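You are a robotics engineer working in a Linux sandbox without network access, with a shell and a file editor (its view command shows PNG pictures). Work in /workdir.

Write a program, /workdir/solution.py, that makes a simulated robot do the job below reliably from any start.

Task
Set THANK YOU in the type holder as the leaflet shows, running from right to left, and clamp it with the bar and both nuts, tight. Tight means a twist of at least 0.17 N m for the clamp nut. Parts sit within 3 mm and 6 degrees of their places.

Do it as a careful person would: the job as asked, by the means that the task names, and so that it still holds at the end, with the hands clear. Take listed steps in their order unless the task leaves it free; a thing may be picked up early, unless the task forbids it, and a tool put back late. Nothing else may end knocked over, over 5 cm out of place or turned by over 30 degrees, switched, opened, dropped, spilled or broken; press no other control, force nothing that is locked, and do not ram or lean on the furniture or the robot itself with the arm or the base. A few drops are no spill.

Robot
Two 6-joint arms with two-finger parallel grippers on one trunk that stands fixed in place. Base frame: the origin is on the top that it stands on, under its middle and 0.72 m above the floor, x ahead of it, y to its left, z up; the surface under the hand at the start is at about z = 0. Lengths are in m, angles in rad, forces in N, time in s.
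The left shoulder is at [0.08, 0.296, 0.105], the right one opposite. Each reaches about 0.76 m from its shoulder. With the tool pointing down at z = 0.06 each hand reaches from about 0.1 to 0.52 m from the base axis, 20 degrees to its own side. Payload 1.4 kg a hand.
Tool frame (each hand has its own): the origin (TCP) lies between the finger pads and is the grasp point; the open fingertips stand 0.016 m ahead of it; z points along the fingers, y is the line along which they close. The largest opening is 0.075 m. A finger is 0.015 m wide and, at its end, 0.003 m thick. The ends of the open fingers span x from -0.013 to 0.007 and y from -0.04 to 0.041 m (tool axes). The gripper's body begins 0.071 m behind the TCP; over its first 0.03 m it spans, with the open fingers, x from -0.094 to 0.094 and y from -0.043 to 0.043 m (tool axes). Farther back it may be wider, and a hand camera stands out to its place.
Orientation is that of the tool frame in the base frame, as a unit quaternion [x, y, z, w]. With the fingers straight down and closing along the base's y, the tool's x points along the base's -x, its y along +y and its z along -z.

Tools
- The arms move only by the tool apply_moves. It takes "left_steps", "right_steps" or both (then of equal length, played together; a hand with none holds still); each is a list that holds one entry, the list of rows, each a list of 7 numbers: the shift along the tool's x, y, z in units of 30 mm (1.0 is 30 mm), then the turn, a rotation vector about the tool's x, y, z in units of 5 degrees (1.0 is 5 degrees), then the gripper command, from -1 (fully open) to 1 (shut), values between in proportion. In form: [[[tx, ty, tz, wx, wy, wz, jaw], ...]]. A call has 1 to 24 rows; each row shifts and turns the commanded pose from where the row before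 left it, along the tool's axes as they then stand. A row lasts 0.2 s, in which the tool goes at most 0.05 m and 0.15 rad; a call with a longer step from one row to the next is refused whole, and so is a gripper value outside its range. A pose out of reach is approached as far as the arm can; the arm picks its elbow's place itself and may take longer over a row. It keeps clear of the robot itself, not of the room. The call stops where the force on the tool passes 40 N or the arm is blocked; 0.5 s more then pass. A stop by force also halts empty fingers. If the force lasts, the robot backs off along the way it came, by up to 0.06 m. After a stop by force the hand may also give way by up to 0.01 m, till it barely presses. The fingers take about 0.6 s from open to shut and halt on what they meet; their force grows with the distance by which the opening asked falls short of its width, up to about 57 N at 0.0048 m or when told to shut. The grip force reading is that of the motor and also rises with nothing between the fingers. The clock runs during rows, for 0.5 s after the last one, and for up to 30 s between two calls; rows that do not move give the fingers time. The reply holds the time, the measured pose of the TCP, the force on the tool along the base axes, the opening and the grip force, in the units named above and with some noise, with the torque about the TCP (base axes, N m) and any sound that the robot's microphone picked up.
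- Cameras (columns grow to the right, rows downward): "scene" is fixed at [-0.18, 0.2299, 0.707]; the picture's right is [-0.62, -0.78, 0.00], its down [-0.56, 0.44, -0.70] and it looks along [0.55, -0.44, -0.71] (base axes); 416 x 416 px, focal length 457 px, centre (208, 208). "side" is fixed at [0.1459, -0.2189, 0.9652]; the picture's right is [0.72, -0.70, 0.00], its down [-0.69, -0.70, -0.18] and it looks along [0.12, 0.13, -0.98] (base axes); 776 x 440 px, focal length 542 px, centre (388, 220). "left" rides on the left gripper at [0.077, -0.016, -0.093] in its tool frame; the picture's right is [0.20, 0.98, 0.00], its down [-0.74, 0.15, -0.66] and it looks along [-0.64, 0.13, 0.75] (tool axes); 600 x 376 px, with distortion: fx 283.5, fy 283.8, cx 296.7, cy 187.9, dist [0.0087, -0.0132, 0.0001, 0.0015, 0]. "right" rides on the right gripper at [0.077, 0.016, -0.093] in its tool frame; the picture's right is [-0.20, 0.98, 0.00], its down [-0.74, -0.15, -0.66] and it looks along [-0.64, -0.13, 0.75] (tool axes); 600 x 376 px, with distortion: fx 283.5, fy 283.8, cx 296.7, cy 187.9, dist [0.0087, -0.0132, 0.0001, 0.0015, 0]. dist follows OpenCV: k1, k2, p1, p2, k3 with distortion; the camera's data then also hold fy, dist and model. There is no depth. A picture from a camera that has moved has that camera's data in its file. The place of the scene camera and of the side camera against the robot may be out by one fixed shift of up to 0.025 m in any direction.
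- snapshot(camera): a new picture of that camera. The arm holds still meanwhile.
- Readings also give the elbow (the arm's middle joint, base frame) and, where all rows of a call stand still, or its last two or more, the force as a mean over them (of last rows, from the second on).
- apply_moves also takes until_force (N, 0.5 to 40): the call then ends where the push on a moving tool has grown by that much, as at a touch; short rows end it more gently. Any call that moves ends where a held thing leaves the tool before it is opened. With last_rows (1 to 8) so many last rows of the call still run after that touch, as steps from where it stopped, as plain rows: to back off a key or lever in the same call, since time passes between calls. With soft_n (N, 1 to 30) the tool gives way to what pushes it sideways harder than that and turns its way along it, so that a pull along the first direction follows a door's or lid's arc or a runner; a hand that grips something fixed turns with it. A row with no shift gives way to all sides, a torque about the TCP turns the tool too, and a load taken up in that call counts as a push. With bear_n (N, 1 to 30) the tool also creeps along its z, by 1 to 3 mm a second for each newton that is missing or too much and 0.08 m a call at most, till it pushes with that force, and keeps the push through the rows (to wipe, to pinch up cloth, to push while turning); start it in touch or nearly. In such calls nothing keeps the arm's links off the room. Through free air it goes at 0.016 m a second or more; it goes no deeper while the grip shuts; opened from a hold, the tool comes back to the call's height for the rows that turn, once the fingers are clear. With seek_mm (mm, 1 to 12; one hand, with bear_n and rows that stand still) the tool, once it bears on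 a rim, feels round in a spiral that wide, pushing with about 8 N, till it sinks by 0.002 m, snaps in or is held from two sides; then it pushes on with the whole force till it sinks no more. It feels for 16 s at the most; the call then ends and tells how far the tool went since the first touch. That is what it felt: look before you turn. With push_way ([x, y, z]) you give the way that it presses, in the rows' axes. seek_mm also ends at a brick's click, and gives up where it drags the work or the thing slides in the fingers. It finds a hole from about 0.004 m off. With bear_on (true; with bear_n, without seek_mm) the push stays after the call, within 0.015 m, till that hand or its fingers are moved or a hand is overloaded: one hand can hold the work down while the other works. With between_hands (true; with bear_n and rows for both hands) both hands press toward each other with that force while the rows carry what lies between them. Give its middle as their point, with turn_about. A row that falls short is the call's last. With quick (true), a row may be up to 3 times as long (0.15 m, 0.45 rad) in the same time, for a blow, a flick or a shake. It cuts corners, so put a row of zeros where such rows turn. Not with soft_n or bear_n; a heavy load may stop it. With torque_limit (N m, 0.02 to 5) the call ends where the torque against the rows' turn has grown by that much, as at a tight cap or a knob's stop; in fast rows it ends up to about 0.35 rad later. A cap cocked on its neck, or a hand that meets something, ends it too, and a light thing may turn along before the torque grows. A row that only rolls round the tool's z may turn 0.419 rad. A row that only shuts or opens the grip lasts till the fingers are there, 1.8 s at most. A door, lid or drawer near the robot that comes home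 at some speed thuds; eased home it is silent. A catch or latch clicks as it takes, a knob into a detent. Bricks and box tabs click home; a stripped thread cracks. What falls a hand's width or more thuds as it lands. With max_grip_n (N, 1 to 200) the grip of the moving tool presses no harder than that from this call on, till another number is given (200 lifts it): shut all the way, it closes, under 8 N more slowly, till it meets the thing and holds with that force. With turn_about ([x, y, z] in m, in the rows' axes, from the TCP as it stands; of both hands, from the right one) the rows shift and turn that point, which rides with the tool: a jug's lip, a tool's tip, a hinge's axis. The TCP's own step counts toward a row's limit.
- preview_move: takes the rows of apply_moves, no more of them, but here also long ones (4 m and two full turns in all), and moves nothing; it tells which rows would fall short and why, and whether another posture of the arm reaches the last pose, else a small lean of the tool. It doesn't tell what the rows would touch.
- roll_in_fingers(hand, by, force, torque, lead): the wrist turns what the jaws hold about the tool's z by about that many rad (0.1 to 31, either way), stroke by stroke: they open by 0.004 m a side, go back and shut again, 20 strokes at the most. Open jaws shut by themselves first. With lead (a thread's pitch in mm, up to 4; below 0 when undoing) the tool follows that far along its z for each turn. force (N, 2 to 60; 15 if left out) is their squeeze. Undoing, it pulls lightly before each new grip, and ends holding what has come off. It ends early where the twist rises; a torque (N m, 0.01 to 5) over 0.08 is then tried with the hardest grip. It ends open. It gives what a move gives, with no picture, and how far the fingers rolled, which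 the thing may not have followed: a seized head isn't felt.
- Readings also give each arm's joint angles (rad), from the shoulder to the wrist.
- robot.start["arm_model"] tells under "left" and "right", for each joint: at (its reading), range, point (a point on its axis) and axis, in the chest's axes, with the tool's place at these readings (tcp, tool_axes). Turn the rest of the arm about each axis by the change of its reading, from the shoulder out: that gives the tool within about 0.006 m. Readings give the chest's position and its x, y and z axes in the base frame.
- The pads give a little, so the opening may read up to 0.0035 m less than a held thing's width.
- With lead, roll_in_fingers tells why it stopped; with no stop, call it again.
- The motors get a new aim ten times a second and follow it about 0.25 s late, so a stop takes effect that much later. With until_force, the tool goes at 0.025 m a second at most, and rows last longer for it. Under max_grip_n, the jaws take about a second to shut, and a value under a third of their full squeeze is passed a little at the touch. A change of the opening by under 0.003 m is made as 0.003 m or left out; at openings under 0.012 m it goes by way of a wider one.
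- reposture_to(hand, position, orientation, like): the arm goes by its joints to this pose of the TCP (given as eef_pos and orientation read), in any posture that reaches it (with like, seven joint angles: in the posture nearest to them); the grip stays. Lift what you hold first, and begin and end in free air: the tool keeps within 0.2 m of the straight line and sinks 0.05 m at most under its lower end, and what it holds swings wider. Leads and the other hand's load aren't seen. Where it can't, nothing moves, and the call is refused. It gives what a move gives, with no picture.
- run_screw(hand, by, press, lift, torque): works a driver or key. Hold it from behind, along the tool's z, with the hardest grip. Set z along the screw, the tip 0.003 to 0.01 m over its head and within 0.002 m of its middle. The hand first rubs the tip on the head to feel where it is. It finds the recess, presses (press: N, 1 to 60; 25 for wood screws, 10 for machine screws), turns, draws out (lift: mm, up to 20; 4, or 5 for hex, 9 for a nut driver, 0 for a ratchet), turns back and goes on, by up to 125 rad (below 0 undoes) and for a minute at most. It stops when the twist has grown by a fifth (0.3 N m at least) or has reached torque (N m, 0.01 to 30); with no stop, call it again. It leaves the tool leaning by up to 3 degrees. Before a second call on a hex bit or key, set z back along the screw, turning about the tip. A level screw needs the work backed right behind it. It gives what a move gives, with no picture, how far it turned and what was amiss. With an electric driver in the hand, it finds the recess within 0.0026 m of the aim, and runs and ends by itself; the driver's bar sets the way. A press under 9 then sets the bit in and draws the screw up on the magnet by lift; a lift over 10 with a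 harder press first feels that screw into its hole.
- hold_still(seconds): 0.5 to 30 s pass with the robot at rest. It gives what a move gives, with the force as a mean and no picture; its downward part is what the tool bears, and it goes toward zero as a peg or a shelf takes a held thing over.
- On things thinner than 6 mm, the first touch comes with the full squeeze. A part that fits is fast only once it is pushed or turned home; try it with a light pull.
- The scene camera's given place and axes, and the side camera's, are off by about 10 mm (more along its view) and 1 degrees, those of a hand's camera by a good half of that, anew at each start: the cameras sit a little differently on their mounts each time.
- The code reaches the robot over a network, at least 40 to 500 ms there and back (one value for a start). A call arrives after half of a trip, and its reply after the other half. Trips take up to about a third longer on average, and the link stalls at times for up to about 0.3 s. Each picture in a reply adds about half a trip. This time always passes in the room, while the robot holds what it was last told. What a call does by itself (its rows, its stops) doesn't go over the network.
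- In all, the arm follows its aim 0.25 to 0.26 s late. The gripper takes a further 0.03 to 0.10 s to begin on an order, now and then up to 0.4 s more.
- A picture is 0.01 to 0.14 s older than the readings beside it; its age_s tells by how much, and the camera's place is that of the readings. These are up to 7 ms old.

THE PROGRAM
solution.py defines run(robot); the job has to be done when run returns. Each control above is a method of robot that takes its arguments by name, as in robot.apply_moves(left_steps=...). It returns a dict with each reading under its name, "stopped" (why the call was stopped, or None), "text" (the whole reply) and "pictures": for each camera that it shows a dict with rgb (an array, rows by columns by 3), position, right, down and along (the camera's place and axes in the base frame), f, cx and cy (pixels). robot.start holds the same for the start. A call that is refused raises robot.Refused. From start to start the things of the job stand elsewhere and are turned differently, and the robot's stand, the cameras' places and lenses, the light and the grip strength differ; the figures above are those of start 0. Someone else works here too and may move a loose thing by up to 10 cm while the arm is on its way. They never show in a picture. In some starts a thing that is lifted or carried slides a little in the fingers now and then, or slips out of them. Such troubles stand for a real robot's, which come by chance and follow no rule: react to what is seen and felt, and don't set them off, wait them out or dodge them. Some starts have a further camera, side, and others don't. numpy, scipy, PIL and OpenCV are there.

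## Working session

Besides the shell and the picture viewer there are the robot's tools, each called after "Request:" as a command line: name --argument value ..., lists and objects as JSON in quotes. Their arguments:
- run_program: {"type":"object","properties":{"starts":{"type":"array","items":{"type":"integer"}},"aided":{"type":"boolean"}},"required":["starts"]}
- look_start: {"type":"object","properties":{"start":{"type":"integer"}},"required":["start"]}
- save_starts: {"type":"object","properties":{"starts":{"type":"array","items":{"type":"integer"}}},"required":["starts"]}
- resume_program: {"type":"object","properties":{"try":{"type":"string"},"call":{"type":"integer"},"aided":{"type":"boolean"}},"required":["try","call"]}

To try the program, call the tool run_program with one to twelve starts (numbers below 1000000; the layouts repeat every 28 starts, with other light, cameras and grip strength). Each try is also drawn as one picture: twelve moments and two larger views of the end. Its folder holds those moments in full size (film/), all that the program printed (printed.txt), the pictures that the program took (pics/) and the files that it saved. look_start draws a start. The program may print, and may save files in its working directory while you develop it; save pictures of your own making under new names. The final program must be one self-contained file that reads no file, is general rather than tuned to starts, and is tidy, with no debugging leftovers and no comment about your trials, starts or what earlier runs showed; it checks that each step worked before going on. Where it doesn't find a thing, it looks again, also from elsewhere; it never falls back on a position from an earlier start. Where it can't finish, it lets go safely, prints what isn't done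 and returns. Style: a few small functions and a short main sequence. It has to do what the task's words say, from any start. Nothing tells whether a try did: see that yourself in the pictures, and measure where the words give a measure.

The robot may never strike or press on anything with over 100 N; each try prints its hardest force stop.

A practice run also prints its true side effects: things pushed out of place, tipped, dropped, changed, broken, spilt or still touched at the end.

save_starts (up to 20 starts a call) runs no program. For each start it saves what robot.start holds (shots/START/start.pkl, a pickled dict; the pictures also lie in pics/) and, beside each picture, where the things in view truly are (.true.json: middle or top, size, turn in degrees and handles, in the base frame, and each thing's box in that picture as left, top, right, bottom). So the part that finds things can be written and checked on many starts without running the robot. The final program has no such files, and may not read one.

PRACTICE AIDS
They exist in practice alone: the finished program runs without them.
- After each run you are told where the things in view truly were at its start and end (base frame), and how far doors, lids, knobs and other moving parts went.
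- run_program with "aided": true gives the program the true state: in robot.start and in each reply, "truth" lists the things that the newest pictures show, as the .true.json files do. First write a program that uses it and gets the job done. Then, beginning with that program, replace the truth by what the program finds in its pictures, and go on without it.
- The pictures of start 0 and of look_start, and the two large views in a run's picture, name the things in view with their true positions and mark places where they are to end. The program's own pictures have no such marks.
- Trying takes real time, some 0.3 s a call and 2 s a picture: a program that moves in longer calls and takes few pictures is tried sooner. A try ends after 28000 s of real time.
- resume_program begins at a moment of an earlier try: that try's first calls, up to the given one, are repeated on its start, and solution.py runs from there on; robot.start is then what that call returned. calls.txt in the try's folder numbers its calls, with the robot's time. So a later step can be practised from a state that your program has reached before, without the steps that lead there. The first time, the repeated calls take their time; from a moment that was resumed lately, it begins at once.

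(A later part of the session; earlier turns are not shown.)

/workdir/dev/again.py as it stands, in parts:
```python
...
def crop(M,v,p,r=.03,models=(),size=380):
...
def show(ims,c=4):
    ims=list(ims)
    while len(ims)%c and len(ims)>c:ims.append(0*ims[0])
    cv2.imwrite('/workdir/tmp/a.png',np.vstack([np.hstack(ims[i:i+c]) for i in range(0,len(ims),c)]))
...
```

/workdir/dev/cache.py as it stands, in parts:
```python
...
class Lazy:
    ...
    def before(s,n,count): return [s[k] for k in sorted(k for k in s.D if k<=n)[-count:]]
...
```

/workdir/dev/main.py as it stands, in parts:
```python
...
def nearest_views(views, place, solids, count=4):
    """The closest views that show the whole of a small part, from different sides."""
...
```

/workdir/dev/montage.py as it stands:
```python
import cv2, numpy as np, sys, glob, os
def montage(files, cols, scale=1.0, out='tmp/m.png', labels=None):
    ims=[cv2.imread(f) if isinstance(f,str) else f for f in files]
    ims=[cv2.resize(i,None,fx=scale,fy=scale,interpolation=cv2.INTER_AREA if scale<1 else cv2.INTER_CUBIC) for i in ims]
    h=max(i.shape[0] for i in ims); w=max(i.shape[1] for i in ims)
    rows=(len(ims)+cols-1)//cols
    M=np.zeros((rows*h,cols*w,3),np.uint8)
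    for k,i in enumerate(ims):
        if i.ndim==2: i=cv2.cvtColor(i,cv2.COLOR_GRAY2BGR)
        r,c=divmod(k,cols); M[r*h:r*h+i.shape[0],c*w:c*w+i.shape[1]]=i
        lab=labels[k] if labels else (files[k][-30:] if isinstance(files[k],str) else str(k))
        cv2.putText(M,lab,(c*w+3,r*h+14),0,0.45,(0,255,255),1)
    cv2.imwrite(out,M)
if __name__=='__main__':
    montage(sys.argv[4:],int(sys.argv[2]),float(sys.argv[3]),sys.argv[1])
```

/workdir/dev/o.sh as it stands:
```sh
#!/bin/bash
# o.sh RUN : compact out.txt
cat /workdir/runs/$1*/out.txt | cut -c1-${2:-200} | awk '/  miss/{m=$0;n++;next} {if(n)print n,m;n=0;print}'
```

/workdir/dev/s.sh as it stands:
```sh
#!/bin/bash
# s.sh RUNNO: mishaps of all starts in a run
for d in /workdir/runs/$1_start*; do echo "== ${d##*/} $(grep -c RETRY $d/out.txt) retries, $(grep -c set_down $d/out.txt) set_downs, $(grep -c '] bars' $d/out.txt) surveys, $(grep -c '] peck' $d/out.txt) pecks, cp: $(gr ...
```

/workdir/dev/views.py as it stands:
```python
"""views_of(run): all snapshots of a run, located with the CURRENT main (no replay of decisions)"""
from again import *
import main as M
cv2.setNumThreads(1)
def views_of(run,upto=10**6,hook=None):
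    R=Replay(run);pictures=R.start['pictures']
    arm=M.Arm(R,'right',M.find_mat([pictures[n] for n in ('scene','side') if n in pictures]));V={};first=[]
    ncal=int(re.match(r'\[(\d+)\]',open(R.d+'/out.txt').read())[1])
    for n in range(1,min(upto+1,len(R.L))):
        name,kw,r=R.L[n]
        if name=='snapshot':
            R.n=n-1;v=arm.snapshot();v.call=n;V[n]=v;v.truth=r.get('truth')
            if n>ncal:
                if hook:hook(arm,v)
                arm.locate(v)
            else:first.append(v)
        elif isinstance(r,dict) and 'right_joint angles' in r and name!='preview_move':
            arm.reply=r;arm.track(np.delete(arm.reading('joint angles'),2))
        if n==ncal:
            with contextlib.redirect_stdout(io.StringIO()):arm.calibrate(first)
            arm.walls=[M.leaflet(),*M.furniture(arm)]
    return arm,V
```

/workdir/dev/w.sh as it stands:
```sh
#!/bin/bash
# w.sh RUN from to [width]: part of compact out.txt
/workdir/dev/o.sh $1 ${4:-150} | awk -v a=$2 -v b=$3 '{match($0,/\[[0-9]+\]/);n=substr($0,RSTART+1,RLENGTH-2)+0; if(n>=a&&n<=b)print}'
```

```bash
cd /workdir; dev/s.sh 042 | cut -c1-170 | grep -v DROPPED | uniq -c -f1 | cut -c5-; df -h /workdir | tail -1
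```

```text
  1 == 042_start174 0 retries, 4 set_downs, 4 surveys, 5 pecks, cp: 67 108 152 199 269 319 652 700 913 1021 1062 1105 1233 1384 
  1 [454] seat_type: stopped in row 7 (right hand): the held thing left the tool; the commanded pose is now the measured one
  1 [829] seat_type: the Y is not where it was
  1 == 042_start181 0 retries, 11 set_downs, 11 surveys, 7 pecks, cp: 66 108 262 421 503 1109 1300 1340 1386 1428 1469 1518 2052 2232 
  4 [551] seat_type: the unread letter is not where it was
  1 [944] seat_type: the unread letter is askew in the hand
  1 [1663] lay_bar: the bar is not in the hand
  1 [1771] lay_bar: stopped in row 6 (right hand): the held thing left the tool; the commanded pose is now the measured one
  1 == 042_start184 1 retries, 6 set_downs, 11 surveys, 1 pecks, cp: 68 120 202 248 291 330 437 480 674 782 981 1073 1353 1423 
  7 [1124] lay_bar: there is no way to grip the bar
  1 == 042_start186 0 retries, 6 set_downs, 9 surveys, 3 pecks, cp: 67 150 326 370 411 453 493 676 720 762 907 1379 1469 1579 
  1 [164] seat_type: the T is not where it was
  1 == 042_start190 0 retries, 6 set_downs, 10 surveys, 2 pecks, cp: 68 158 202 245 284 330 525 681 854 1035 1080 1626 1717 1992 
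  1 [705] seat_type: stopped in row 8 (right hand): the held thing left the tool; the commanded pose is now the measured one
  1 [735] seat_type: stopped in row 12 (right hand): the held thing left the tool; the commanded pose is now the measured one
  1 == 042_start193 2 retries, 7 set_downs, 6 surveys, 3 pecks, cp: 67 122 197 430 649 706 749 805 847 894 1122 1194 1467 1535 
  1 [366] seat_type: the unread letter is askew in the hand
  1 == 042_start196 0 retries, 6 set_downs, 3 surveys, 7 pecks, cp: 67 109 257 297 339 502 549 697 742 935 979 1063 1165 1250 
  1 == 042_start197 3 retries, 7 set_downs, 2 surveys, 2 pecks, cp: 70 125 180 220 264 313 463 693 734 834 950 1051 1139 1210 
/dev/vda        252G  6.7G   75G   9% /
```

```bash
cd /workdir; grep -H FAILED runs/042*/out.txt; python3 - <<'E'
import numpy as np
def h(p,o,a=-45):
    a=np.radians(a);d=np.array(p[:2])-o;return np.round([1000*(np.cos(a)*d[0]+np.sin(a)*d[1]),1000*(-np.sin(a)*d[0]+np.cos(a)*d[1]),p[2]*1000])
print('174 nut',h([.381,-.232,.039],[.312,-.185]))
print('184 bar',h([.358,-.063,.014],[.311,-.113]),'nut',h([.317,-.049,.02],[.311,-.113]))
print('186 spacer',h([.32,-.006,.022],[.311,-.114]))
print('190 spacer',h([.348,.038,.02],[.311,-.114]),'nut',h([.283,-.083,.048],[.311,-.114]))
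print('197 nut',h([.245,-.066,.042],[.311,-.114]))
E
f(){ echo == $1; dev/w.sh $1 $2 $3 110 | grep -v 'step\|miss\|sight\|hold\|bars'; }; f 042_start174 1400 1560; f 042_start186 930 1150; f 042_start190 1100 1330; f 042_start190 2010 2200; f 042_start197 1230 1400
```

```text
runs/042_start174/out.txt:[1804] FAILED 13 the nut is not found
runs/042_start184/out.txt:[1353] FAILED 11 there is no way to grip the bar
runs/042_start184/out.txt:[1955] FAILED 13 the nut is not found
runs/042_start186/out.txt:[1379] FAILED 10 the spacer is not found
runs/042_start190/out.txt:[1626] FAILED 10 the spacer is not found
runs/042_start190/out.txt:[2522] FAILED 13 the nut is not found
runs/042_start197/out.txt:[1681] FAILED 13 the nut is not found
174 nut [82. 16. 39.]
184 bar [-2. 69. 14.] nut [-41.  49.  20.]
186 spacer [-70.  83.  22.]
190 spacer [-81. 134.  20.] nut [-42.   2.  48.]
197 nut [-81. -13.  42.]
== 042_start174
== 042_start186
[977] examine True nut nut [112.87 187.01   3.81] 0 89 0.77 4
[977] examine True nut nut [-208.05  183.73    4.01] 0 69 0.79 4
[977] examine True None spacer [-69.75  85.3   21.47] 121 40 0.62 4
[987] examine False spacer spacer [-69.21  84.76  19.77] 108 20 0.47 3
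[1055] examine True nut nut [112.87 187.01   3.97] 0 67 0.79 3
[1055] examine True nut nut [-208.07  183.78    3.92] 0 79 0.75 4
[1068] inspect bar [ 0.1   0.02 -0.13 -0.24  0.18  0.07] 539 0.8
[1080] examine True nut nut [-208.09  183.98    4.16] 0 56 0.71 3
[1145] examine True nut nut [112.79 186.98   4.02] 0 65 0.76 4
[1145] examine True nut nut [-208.2   183.79    3.99] 0 65 0.73 4
[1145] examine True None spacer [-69.4   85.61  21.83] 122 40 0.66 4
== 042_start190
[1146] examine True nut nut [-181.74  136.74   12.13] 0 62 0.79 3
[1146] examine True nut nut [212.82 184.37   3.83] 0 74 0.8 4
[1159] inspect bar [ 0.09 -0.17  0.2  -0.47  0.2   0.03] 435 0.76
[1226] examine True nut nut [212.97 184.14   3.92] 0 78 0.73 4
[1226] examine True nut nut [-181.67  137.05   11.62] 0 55 0.82 3
[1239] inspect bar [-0.06  0.04  0.37  0.06  0.11  0.07] 348 0.76
[1249] examine True nut nut [213.   184.25   3.76] 0 63 0.74 3
[1316] examine True nut nut [-181.96  136.79   12.06] 0 96 0.81 4
[1316] examine True nut nut [212.94 184.23   3.92] 0 67 0.81 4
[1329] inspect bar [-0.16 -0.06  0.25 -0.21  0.24  0.05] 292 0.72
== 042_start190
[2060] examine True None nut [86.74  9.3  34.27] 0 63 0.71 4
[2069] examine True nut nut [86.81  9.58 33.81] 0 44 0.62 3
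[2069] plan nut 0 2.2 way 0 2 2.2 tool z [ 0.  0. -1.] [ 1.    1.73 19.  ]
[2079] grasp 0 24.4 22.3
[2082] DROP nut [-40.67   3.4   72.96]
[2085] clamp: DROPPED
[2098] examine False nut nut [-40.65   2.67  48.51] 6 7 0.45 2
[2098] examine True None spacer [ -7.37 -15.67  40.05] 180 24 0.62 2
[2165] examine False spacer unread letter [  6.45 -12.57  34.36] 131 15 0.53 4
== 042_start197
[1235] grasp 0 24.4 22.599999999999998
[1239] DROP nut [-104.58  -22.68   57.51]
[1242] clamp: DROPPED
[1256] examine False nut spacer [-103.55  -22.85   34.77] 85 17 0.45 3
```

```bash
cd /workdir/dev; cat cache.py; (OMP_NUM_THREADS=1 timeout 570 python3 cache.py 042_start174 042_start186 042_start184 > /dev/null & OMP_NUM_THREADS=1 timeout 570 python3 cache.py 042_start190 042_start197 >/dev/null; wait); ls -la ../tmp/cache* | tail
```

```text
"""cached(run) -> (arm, Lazy {call: view}); python3 cache.py RUN... builds the caches"""
from views import *
import pickle,os
def build(run):
    arm,V=views_of(run)
    pickle.dump((arm.walls,{n:(v.pose,getattr(v,'support',0),v.joints,v.lag,v.width,v.mount) for n,v in V.items()}),open(f'/workdir/tmp/views_{run}.pkl','wb'))
class Lazy:
    def __init__(s,run):
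        s.R=Replay(run);s.walls,s.D=pickle.load(open(f'/workdir/tmp/views_{run}.pkl','rb'));s.out=open(s.R.d+'/out.txt').read()
    def __getitem__(s,n):
        v=M.View(s.R.reply(n)['pictures']['right']);v.call=n
        v.pose,v.support,v.joints,v.lag,v.width,v.mount=s.D[n];return v
    def before(s,n,count): return [s[k] for k in sorted(k for k in s.D if k<=n)[-count:]]
    def calls(s,word): return sorted({int(n) for n in re.findall(r'\[(\d+)\] '+word,s.out)})
if __name__=='__main__':
    for r in sys.argv[1:]: build(r)ls: cannot access '../tmp/cache*': No such file or directory
```

```bash
cd /workdir/dev; ls ../tmp/views_042*; cat > k3.py <<'E'
from again import *
from cache import Lazy
import main as M
C=[('042_start174',1807,(82,16,39)),('042_start184',1958,(-41,49,20)),('042_start186',1379,(-70,83,22)),('042_start190',1626,(-81,134,20)),('042_start190',2522,(-42,2,48)),('042_start197',1681,(-81,-13,42))]
ims=[]
for run,n,p in C:
    L=Lazy(run);p=np.array(p)*1e-3
    vs=M.nearest_views(L.before(n,22),p,[],2)
    ims+=[crop(M,v,p,.04,[],300) for v in vs]
show(ims,4)
E
OMP_NUM_THREADS=1 timeout 550 python3 k3.py
```

```text
../tmp/views_042_start174.pkl
../tmp/views_042_start184.pkl
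../tmp/views_042_start186.pkl
../tmp/views_042_start190.pkl
../tmp/views_042_start197.pkl
```

View /workdir/tmp/a.png

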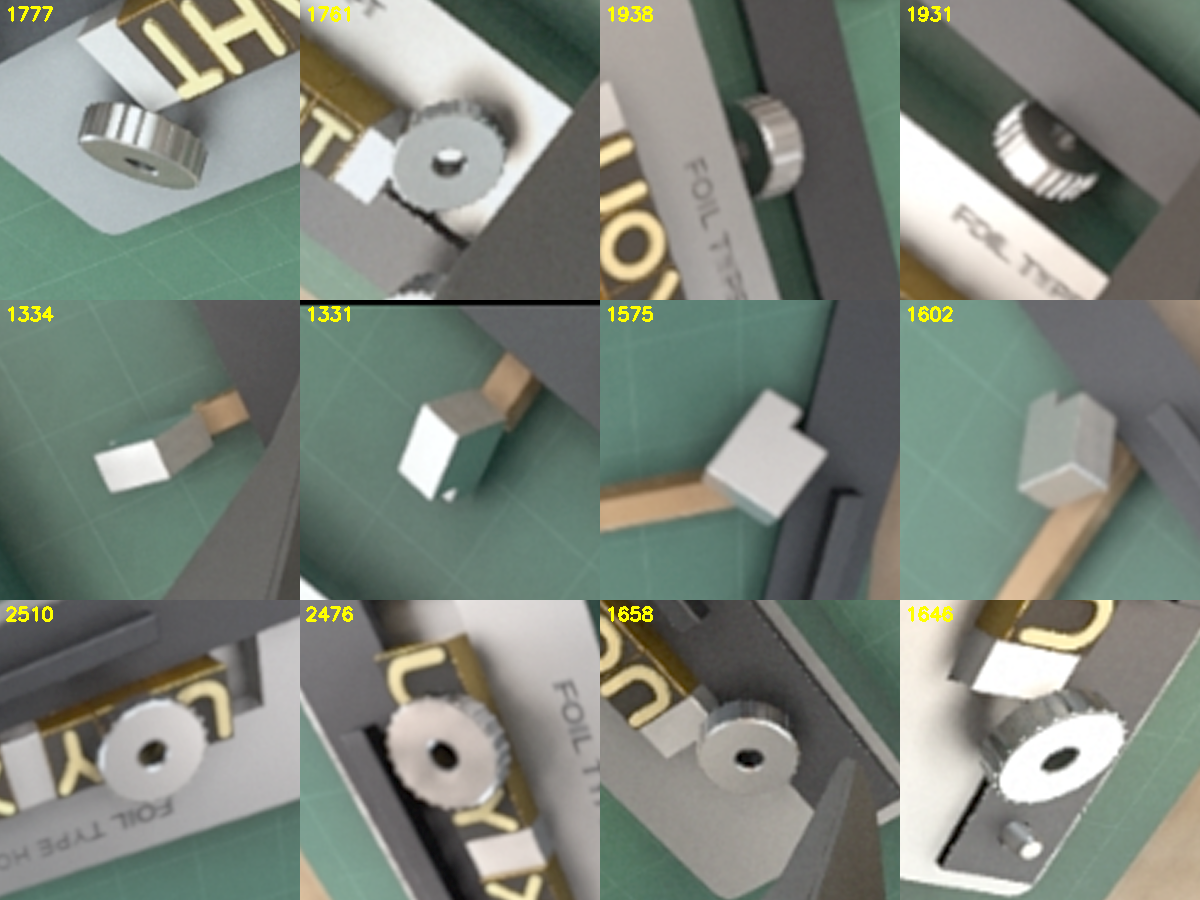

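```bash
cd /workdir; f(){ echo == $1; dev/w.sh $1 $2 $3 120 | grep -v 'step\|miss\|hold\|bars' | grep -v "True \([A-Za-z]*\) \1 "; }; f 042_start181 520 1000 | head -60; f 042_start186 150 260; f 042_start174 780 860; f 042_start181 1530 2052| head -50
```

```text
== 042_start181
[522] sight N [ 0.11 -0.03  0.01  0.13  0.11 -0.7 ] 43 0.65 0.73
[527] grasp 0 18.0 17.2
[531] DROP N [47.19 22.29 90.27]
[534] seat_type: DROPPED
[547] examine False N spacer [46.44 26.59 25.19] 89 7 0.63 3
[547] examine True None unread letter [42.3  69.68 19.29] 116 29 0.52 3
[547] plan unread letter 216 14.4 way 0 1 4.5 tool z [-0.19  0.67 -0.72] [ 0.   16.41 19.71]
[551] sight unread letter [ 1.71 -3.09 -0.18  0.08 -0.19 -3.26] 4 0.43 0.51
[551] seat_type: the unread letter is not where it was
[563] examine True unread letter unread letter [42.79 69.35 18.04] 108 32 0.53 3
[563] plan unread letter 216 13.0 way 0 1 4.3 tool z [-0.05  0.7  -0.71] [ 0.   15.79 11.76]
[567] sight unread letter [-0.86 -5.63  0.03 -0.06 -0.07 -0.34] 2 0.39 0.49
[567] seat_type: the unread letter is not where it was
[591] cut None [ 1.37 -0.1   1.99  1.31  1.45  1.45]
[636] examine True spacer nut [168.87 175.17  10.17] 31 29 0.73 3
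[636] examine True unread letter unread letter [39.76 67.48 20.57] 107 66 0.64 4
[647] examine False unread letter unread letter [42.25 69.04 18.12] 108 28 0.5 3
[887] examine True None unread letter [40.53 67.98 19.81] 108 45 0.57 4
[898] examine True unread letter unread letter [42.74 69.41 18.07] 109 29 0.52 3
[898] plan unread letter 216 15.4 way 0 1 5.7 tool z [-0.03  0.61 -0.8 ] [ 0.   16.41 19.71]
[902] sight unread letter [ 0.43  0.24 -0.12 -0.13 -0.02 -0.44] 6 0.44 0.53
[902] seat_type: the unread letter is not where it was
[914] examine True unread letter unread letter [42.74 69.24 18.06] 108 29 0.51 3
[914] plan unread letter 216 15.9 way 0 1 0.2 tool z [ 0.07  0.08 -0.99] [ 0.   16.64 13.1 ]
[918] sight unread letter [ 0.13 -0.5   0.27  0.35  0.08 -0.66] 11 0.51 0.69
[920] sight unread letter [ 0.25  0.02  0.2   0.29 -0.06 -1.02] 6 0.43 0.65
[920] seat_type: the unread letter is not where it was
[932] examine True unread letter unread letter [42.67 69.3  18.12] 108 30 0.52 3
[932] plan unread letter 216 16.9 way 0 2 1.1 tool z [ 0.09 -0.05 -0.99] [ 0.   16.13  2.  ]
[936] sight unread letter [-1.99 -0.69  0.09  0.18  0.    0.1 ] 16 0.62 0.73
[938] sight unread letter [ 0.48  0.09  0.17  0.59 -0.09 -1.27] 11 0.52 0.71
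[943] grasp 0 15.8 22.2
[944] seat_type: the unread letter is askew in the hand
[948] set_down 0 [165.16 -11.61  22.56] [ 0.46 -0.79 -0.41] [-0.   -0.04 -1.  ]
== 042_start186
[150] sight spacer [-1.07 -0.35 -0.12 -0.04  0.03 -0.92] 16 0.74 0.72
[150] CHECKPOINT 1 call 150 t 341.3
[160] plan T 0 3.5 way 0 1 1.5 tool z [ 0.33  0.25 -0.91] [-8.18  2.5  28.96]
[164] sight T [-3.97 -5.06  0.01 -0.09  0.   -9.46] -28 0.09 0.68
[164] seat_type: the T is not where it was
[177] examine False T spacer [236.98  19.58  12.35] 84 -4 0.32 3
[244] examine True None T [218.83 122.5   18.98] 1 116 0.7 4
[255] plan T 0 3.5 way 0 2 1.5 tool z [ 0.36  0.19 -0.91] [-9.28  2.5  28.96]
[259] sight T [ 0.02  0.03  0.11 -0.02  0.4  -1.25] 35 0.66 0.74
== 042_start174
[810] examine True None Y [51.71 83.65 14.81] 90 92 0.69 4
[822] plan Y 48 10.0 way 0 2 2.8 tool z [-0.15  0.65 -0.74] [-13.32   2.5   26.53]
[826] sight Y [ 0.05  1.38  0.64  2.38 -0.29 -0.  ] 32 0.74 0.39
[829] sight Y [ -1.   2.   0.   0.   0. -12.] 0 0.0 0.15
[829] seat_type: the Y is not where it was
[841] plan Y 48 12.7 way 0 2 4.1 tool z [-0.11  0.5  -0.86] [-13.69   2.5   25.5 ]
[845] sight Y [ 0.34  0.44  0.08  0.45 -0.24 -0.86] 50 0.76 0.46
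[848] sight Y [-0.17  0.81 -0.09  0.22  0.02  0.11] 37 0.76 0.45
[855] grasp 0 18.0 17.2
[860] set_down 0 [171.61  -2.79  10.07] [-0.15  0.26  0.95] [-0.34  0.58 -0.74]
== 042_start181
[1533] inspect bar [ 0.29 -0.01 -0.18 -0.13  0.23  0.08] 423 0.83
[1533] plan bar 0 0.4 way 0 2 0.4 tool z [-0.06  0.01 -1.  ] [ 0.   0.  21.6]
[1537] sight bar [-0.07  0.1  -0.    0.2  -0.07 -0.2 ] 68 0.71 0.6
[1539] sight bar [-0.05  0.07 -0.04  0.09 -0.04  0.01] 59 0.68 0.62
[1543] grasp 0 6.0 5.5
[1547] DROP bar [-27.23  51.08  79.68]
[1550] lay_bar: DROPPED
[1568] inspect bar [  1.69  -6.4   -1.2  133.9   58.17  -3.48] -51 0.23
[1650] inspect bar [ 0.12 -0.03 -0.09 -0.16 -0.02 -0.02] 381 0.83
[1650] plan bar 2 21.8 way 11 16 11.6 tool z [ 0.56 -0.13 -0.82] [ 33.32 -19.46  -4.  ]
[1654] sight bar [ 0.32  0.12 -0.05  0.12  0.06 -0.02] 54 0.94 0.56
[1657] sight bar [-0.05 -0.14 -0.01  0.06 -0.06  0.12] 50 0.93 0.53
[1662] grasp 0 4.0 0.0
[1663] lay_bar: the bar is not in the hand
[1679] inspect bar [  3.21  -8.41   6.42 -35.31 -11.57   6.27] -104 0.22
[1760] inspect bar [ 0.16  0.05 -0.05 -0.34  0.01 -0.06] 402 0.87
[1760] plan bar 2 21.9 way 11 16 11.7 tool z [ 0.57 -0.12 -0.82] [ 13.32 -19.46  -4.  ]
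[1764] sight bar [ 0.27  0.1  -0.05  0.18  0.03  0.  ] 56 0.95 0.54
[1766] sight bar [ 0.01 -0.02 -0.02  0.08 -0.07  0.1 ] 55 0.95 0.54
[1771] cut stopped in row 6 (right hand): the held thing left the tool; the commanded pose is now the measured one [0.7 
[1771] lay_bar: stopped in row 6 (right hand): the held thing left the tool; the commanded pose is now the measured one
[1857] inspect bar [ 0.14  0.    0.01 -0.75 -0.21 -0.05] 338 0.85
[1857] plan bar 2 20.5 way 10 16 11.6 tool z [ 0.35 -0.21 -0.91] [-43.55 -19.27  -4.  ]
[1861] sight bar [-0.35 -0.04 -0.06  0.36  0.02  0.07] 60 0.81 0.62
[1863] sight bar [-0.02  0.16  0.01  0.25  0.08  0.15] 58 0.8 0.59
[1869] grasp 0 4.0 3.5
[1873] set_down 0 [ -0.   115.15  27.71] [0.   0.81 0.59] [ 0.35  0.55 -0.76]
[1898] inspect bar [-13.65  12.49  26.22 135.91  -1.12   0.44] 51 0.42
[1978] inspect bar [ 0.11  0.21 -0.26 -0.13  0.13  0.05] 547 0.83
[1978] plan bar 0 0.3 way 0 2 0.3 tool z [-0.    0.01 -1.  ] [ 0.  0. 23.]
[1982] sight bar [-0.75 -0.01 -0.15  0.37 -0.2   0.  ] 68 0.7 0.67
[1984] sight bar [ 0.76 -0.01  0.2  -0.23  0.17 -0.12] 68 0.73 0.68
[1988] grasp 0 6.0 5.5
[1999] peck [-1.17 -0.77 -0.48  0.41  0.3  -0.07]
[2012] peck [-0.94 -0.09 -0.43  0.35 -0.11 -0.05]
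[2024] peck [-0.17  1.11  0.6   0.74 -0.22  0.34]
[2029] peck [-0.91  1.36  0.9   0.63 -0.19 -0.04]
[2034] peck [ 0.06  0.65 -8.45 -0.76  0.79 -0.14]
[2052] inspect bar [ 0.86 -0.2  -0.1   1.04  0.1  -0.11] 410 0.74
[2052] CHECKPOINT 12 call 2052 t 4874.4
```

```bash
cd /workdir; for d in runs/042*; do echo == $d; grep -E 'DROP |plan' $d/out.txt | grep -A1 'DROP ' | grep -v '^--' | awk '/DROP/{printf "%s -> ",$0;next}{print $1,$2,$3,$4,$5,$6}' | while read l; do n=$(echo "$l" | sed 's/.*-> \[\([0-9]*\)\].*/\1/'); echo "$l" | cut -c1-200 | tr -d '\n'; grep "^\[$n\] \(examine True\|inspect\)" $d/out.txt | cut -d' ' -f4- | tr '\n' '|' | sed 's/unread letter/u/g;s/  */ /g'; echo; done; done | sed 's/unread letter/u/g;s/\.[0-9][0-9]\? / /g;s/  */ /g' | cut -c1-150
```

```text
== runs/042_start174
[224] DROP A [24 -1 74.29] -> [240] plan A 0 1 wayA A [25 -2 31 ] 0 91 0 3|
[348] DROP K [-51 13 76 ] -> [441] plan u 216 17.3U U [-107 64 18.84] 0 136 0 3|u u [-92 25 41 ] 180 66 0 3|
[727] DROP Y [48 4. 81.43] -> [822] plan Y 48 10 wayY Y [51 84 14.27] 90 66 0 3|
[940] DROP O [-45. -6 52.12] -> [956] plan O 144 18 wayO O [-42 -3 34.87] 50 105 0 3|
[1135] DROP bar [ 4 34 74.88] -> [1155] plan bar 0 0 way[-0 -1 -0 1 -0 0. ] 417 0.72|
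[1260] DROP nut [83 10. 73.77] -> [1355] plan nut 0 2 waynut nut [163 167 11.98] 0 68 0 3|
== runs/042_start181
[138] DROP T [136 31 92.97] -> [156] plan u 144 18.2N N [169 65 18.96] 0 105 0 3|None u [147 68 14.21] 90 57 0 3|
[292] DROP H [29 -4 76.59] -> [308] plan u 144 19.6None u [-5 -2 31.44] 97 33 0 2|
[531] DROP N [47 22 90.27] -> [547] plan u 216 14.4None u [42 69 19.29] 116 29 0 3|
[1137] DROP K [-85 19 74.09] -> [1236] plan u 48 10.8u u [-94 61 19.38] 89 64 0 3|
[1547] DROP bar [-27 51 79.68] -> [1650] plan bar 2 21 way[ 0 -0 -0 -0 -0 -0.02] 381 0.83|
[2115] DROP nut [103 -17 72.68] -> [2210] plan nut 0 0 waynut nut [98 13 33.96] 0 45 0 3|
[2299] DROP nut [-41 68 76 ] -> [2317] plan nut 0 1 waynut nut [-42 67 11.71] 0 60 0 3|
== runs/042_start184
[354] DROP K [-30 7 77.29] -> [371] plan K 48 7 wayNone K [-45 -5 31.58] 51 80 0 3|
[506] DROP Y [-31 -5 73.96] -> [602] plan u 48 10.8u u [-28. 74 14.67] 90 63 0 3|
[702] DROP O [-67 -8 75.66] -> [719] plan O 48 8 wayNone O [-55 23 41.18] 89 85 0 3|
[807] DROP U [-72 10 79.14] -> [905] plan u 96 10.6u u [-104 75 15.33] 90 53 0 3|
[1103] DROP bar [-2 47 74.67] -> [1363] plan nut 0 1 waynut nut [-182 136 12.08] 0 79 0 3|
[1381] DROP nut [41. 6 75.56] -> [1397] plan nut 0 0 waynut nut [41. 6 46.88] 1 16 0 2|
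== runs/042_start186
[273] DROP T [59 5 77.49] -> [289] plan T 0 0 wayT T [55 24 41.09] 0 118 0 3|
[517] DROP spacer [-69 37 85.35] -> [613] plan spacer 12 4 wayspacer spacer [-109 -189 10 ] 0 86 0 3|
[794] DROP U [-60 -2 67.87] -> [811] plan u 216 21.3U u [-64 -6 34.01] 111 30 0 3|
[1408] DROP bar [-0 -8 74.74] -> [1428] plan bar 0 0 way[-1 -0 21 1 -0 1.04] 391 0.68|
[1538] DROP nut [55 46 70.94] -> [1555] plan nut 0 0 waynut nut [54 56 11.96] 0 54 0 3|
[1641] DROP nut [-56 47 81.52] -> [1659] plan nut 0 1 wayNone nut [-56 60 11.74] 0 56 0 3|None spacer [-69 85 21.13] 114 26 0 3|
== runs/042_start190
[354] DROP K [-65 16 79.85] -> [451] plan u 48 12.5K u [-105 74 14.98] 90 65 0 3|
[553] DROP spacer [-58 33 88.96] -> [648] plan spacer 0 0 wayspacer spacer [258 20 18.06] 0 83 0 3|
[877] DROP O [-103 -16 72 ] -> [970] plan u 48 9.4O u [-109 76 19.25] 89 66 0 3|
[1659] DROP bar [ -1 -22 60.97] -> [1678] plan bar 0 3 way[ 2 1 -1 2 -0 -0.19] 414 0.71|
[1747] DROP nut [85 8 78.41] -> [1922] plan nut 6 10 waynut nut [212 184 3.75] 0 64 0 3|
== runs/042_start193
[149] DROP T [145 -11 71.98] -> [167] plan T 0 2 wayNone T [158 -24 19.01] 0 123 0 3|None spacer [111 -33 40.25] 176 24 0 2|
[223] DROP H [18 3 76.73] -> [321] plan u 144 17.0u u [ 33 -57 15.36] 90 59 0 3|
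[455] DROP A [ 99 -14 75.33] -> [548] plan u 48 13.8u u [90 34 37.69] 91 77 0 3|
[919] DROP U [-60 -3 73.01] -> [1016] plan u 96 13.9U u [-99 65 15.25] 90 68 0 3|
[1225] DROP bar [-16 48 74 ] -> [1415] plan bar 0 1 way[ -8 -9 -1 117 130 -34.79] 247 0.64|
[1493] DROP nut [105 -25 71.52] -> [1511] plan nut 0 2 wayNone nut [103 -60 11.97] 0 63 0 3|
[1565] DROP nut [-54 48 75.74] -> [1583] plan nut 0 1 waynut nut [-55 55 11.72] 0 50 0 3|
== runs/042_start196
[140] DROP T [142 13 91.73] -> [158] plan u 144 14.2N N [128 65 18.85] 0 82 0 2|None u [172 11 14.51] 90 40 0 2|
[371] DROP N [40 -7 82.01] -> [469] plan N 0 0 wayN N [ 98 -111 12.25] 1 96 0 3|
[576] DROP spacer [-60 -74 62.53] -> [594] plan spacer 144 18 wayspacer spacer [-67 -64 12 ] 89 83 0 3|
[767] DROP O [-95 -12 72.31] -> [861] plan O 36 18 wayO O [-48 1 33 ] 40 127 0 3|
[1099] DROP bar [ 6 8 76.69] -> [1118] plan bar 0 0 way[-0 -0 21 0 -0 0.28] 464 0.74|
[1191] DROP nut [69 26 73.74] -> [1208] plan nut 0 0 waynut nut [71 27 33 ] 0 40 0 3|
[1281] DROP nut [-89 5 83.79] -> [1297] plan nut 6 6 waynut nut [-90 5 33.91] 0 49 0 3|
== runs/042_start197
[337] DROP K [-83 22 80.48] -> [354] plan u 144 14.2None u [-65 67 14.92] 89 81 0 3|
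[527] DROP spacer [41 12 82.37] -> [622] plan spacer 48 13 wayspacer spacer [69 78 12.81] 90 88 0 3|
[760] DROP O [-45 -5 48.36] -> [776] plan O 48 7 wayO O [-54 -3 34.84] 54 112 0 3|
[865] DROP U [-118 34 69.08] -> [882] plan u 48 10.6None u [-140 47 19 ] 89 60 0 3|
[1079] DROP bar [ -3 -23 64.64] -> [1098] plan bar 0 0 way[-0 -0 11 1 -0 0.02] 481 0.74|
[1168] DROP nut [104 58 74.74] -> [1186] plan nut 0 0 waynut nut [104 58 11.91] 0 53 0 3|
```

```bash
cd /workdir/dev; sed -n 1,22p ../src/a_geometry.py; grep -n "class Solid" -A32 ../src/a_geometry.py; grep -n "def sees" -A12 ../src/b_view.py; cat d3.py; grep -n "recognise(\|search(" *.py ../src/*.py | grep -v main.py | cut -c1-120
```

```text
"""Set THANK YOU in the type holder and clamp it with the bar and both nuts.

All poses are 4x4 matrices in the holder's frame: the origin lies on the table under the
holder's middle, x runs to the right along the slot, y away from the robot, z up. The hand
camera is located against the mat and the holder in every picture, which also calibrates
the arm; parts are found by fitting their edges.
"""
import contextlib
import copy
import functools
import itertools

import cv2
import numpy as np
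from scipy.linalg import hadamard
from scipy.spatial import ConvexHull
from scipy.spatial.transform import Rotation

MM = 0.001
DEG = np.pi / 180
EX, EY, EZ = np.eye(3)

109:class Solid:
110-    """A convex body."""
111-
112-    def __init__(self, corners):
113-        self.corners = np.asarray(corners, float)
114-        planes = np.unique(ConvexHull(self.corners).equations.round(6) + 0., axis=0)
115-        self.normals, self.offsets = planes[:, :3], planes[:, 3]
116-
117-    def moved(self, pose):
118-        return Solid(carry(pose, self.corners))
119-
120-    def distance(self, points):
121-        """A lower bound of the distance, negative inside."""
122-        return (points @ self.normals.T + self.offsets).max(-1)
123-
124-    def hides(self, points, eye, grow):
125-        """Whether the body, grown by a margin, stands between the points and the eye."""
126-        near = points @ self.normals.T + self.offsets - grow
127-        far = (eye @ self.normals.T + self.offsets - grow)[..., None, :]
128-        cross = near / np.where(near == far, 1e-12, near - far)
129-        return np.where(near > 0, np.where(far < near, cross, 2), 0).max(-1) < np.where(far > 0, np.where(near > 0, 0, cross), 1).min(-1)
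130-
131-
132-def box(x, y, z):
133-    return Solid(grid(x, y, z))
134-
135-
136-# ---------------------------------------------------------------- the work place and the hand
137-
138-MAT_X, MAT_Y, MAT_Z = (-.2692, .2694), (-.0797, .1692), .008
139-HOLDER_X, HOLDER_Y, HOLDER_Z = (-.1221, .1221), (-.0381, .0381), .030
140-SLOT_X, SLOT_Y, SLOT_Z = (-.0739, .0739), (-.01435, .0092), .021
141-MAT, HOLDER, SLOT = box(MAT_X, MAT_Y, (0, MAT_Z)), box(HOLDER_X, HOLDER_Y, (MAT_Z, HOLDER_Z)), box(SLOT_X, SLOT_Y, (-1, 1))
102:    def sees(self, points, solids=()):
103-        """Whether points are in the picture and hidden neither by the hand nor by the solids."""
104-        seen = self.inside(self.project(points))
105-        for solid in solids:
106-            seen[seen] = ~solid.hides(points[seen], self.eye, -.2 * MM)
107-        if self.mount is not None:
108-            doubt = seen & (self.sample(self.field('free'), self.project(points)) < .5)
109-            local, hidden = carry(inv(self.tool), points[doubt]), False
110-            for solid in hand_solids(self.width):
111-                hidden = hidden | solid.hides(local, self.mount[:3, 3], .5 * MM)
112-            seen[doubt] = ~hidden
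113-        return seen
114-
from again import *
from cache import Lazy
import main as M
from main import *
for run,x,ns,tag in (('039_start147',-.104,[876,887],13),('039_start163',.104,[750,760],12)):
    L=Lazy(run)
    for n in ns:
        b=bench_of(run,tag);b.loose=[p for p in b.loose if p.shape is not NUT]
        p=Part(NUT,frame(place=[x,STUD_Y,STUD_Z]));b.loose.insert(0,p)
        b.scan(L.before(n,3),p.middle,.06);tell(b)
        print('from the holder places')
        b.loose=[]
        for place in ON_HOLDER[apart(ON_HOLDER,p.middle)<.06]:b.examine(place,L.before(n,3))
b1.py:8:        old=re.search(r'\[%d\] bars (.*)'%n,L.out)[1].replace('array','')
b2.py:12:        old=re.search(r'\[%d\] inspect bar (.*)'%n,L.out)[1]
b9.py:11:            bad=[int(x)-1 for x in re.search(r'row ([\d, ]+) \(',text)[1].split(',')] if 'body' in text else []
d2.py:12:            g=np.array(re.search(r'peck \[(.*)\]',l)[1].split(),float)[:3]
d5.py:14:            h=np.array(re.search(r'hold .*?\[(.*)\]',L[i+1])[1].split(),float)
q1.py:9:    part=recognise(at,grid(*[np.arange(-9,10,1.8)*MM]*2,[0]),vs,b.solids()+[MAT]);print(part.shape.name,part.mid
q6.py:11:            m=re.search(r'fall short: row (\d+).*?: ([^;]*)',r['text'])
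v2.py:15:        parts=recognise(c,vs,fixed+bar.solids);b=parts[0];e=(b.middle-p[:3,3])*1000
v3.py:13:        parts=recognise(c,vs,sol+[MAT]);b=parts[0];e=(b.middle-p[:3,3])*1000
y12.py:5:    vs=[V[c] for c in cs];part=recognise(p,vs,FIXED+[MAT]);print(part.shape.name,part.pose,part.score,part.supp
../src/e_parts.py:158:def search(shape, poses, shifts, views, count):
../src/e_parts.py:222:def recognise(place, shifts, views, solids):
../src/e_parts.py:226:        poses = search(shape, resting_poses(shape, place), shifts, views[:3], 4 if shape is NUT el
../src/g_bench.py:79:        part = recognise(place, shifts, views, solids + [MAT])
../src/g_bench.py:133:        poses = search(part.shape, turns, grid(*[np.arange(-8, 9) * MM] * 2, [0]), views, 2)
```

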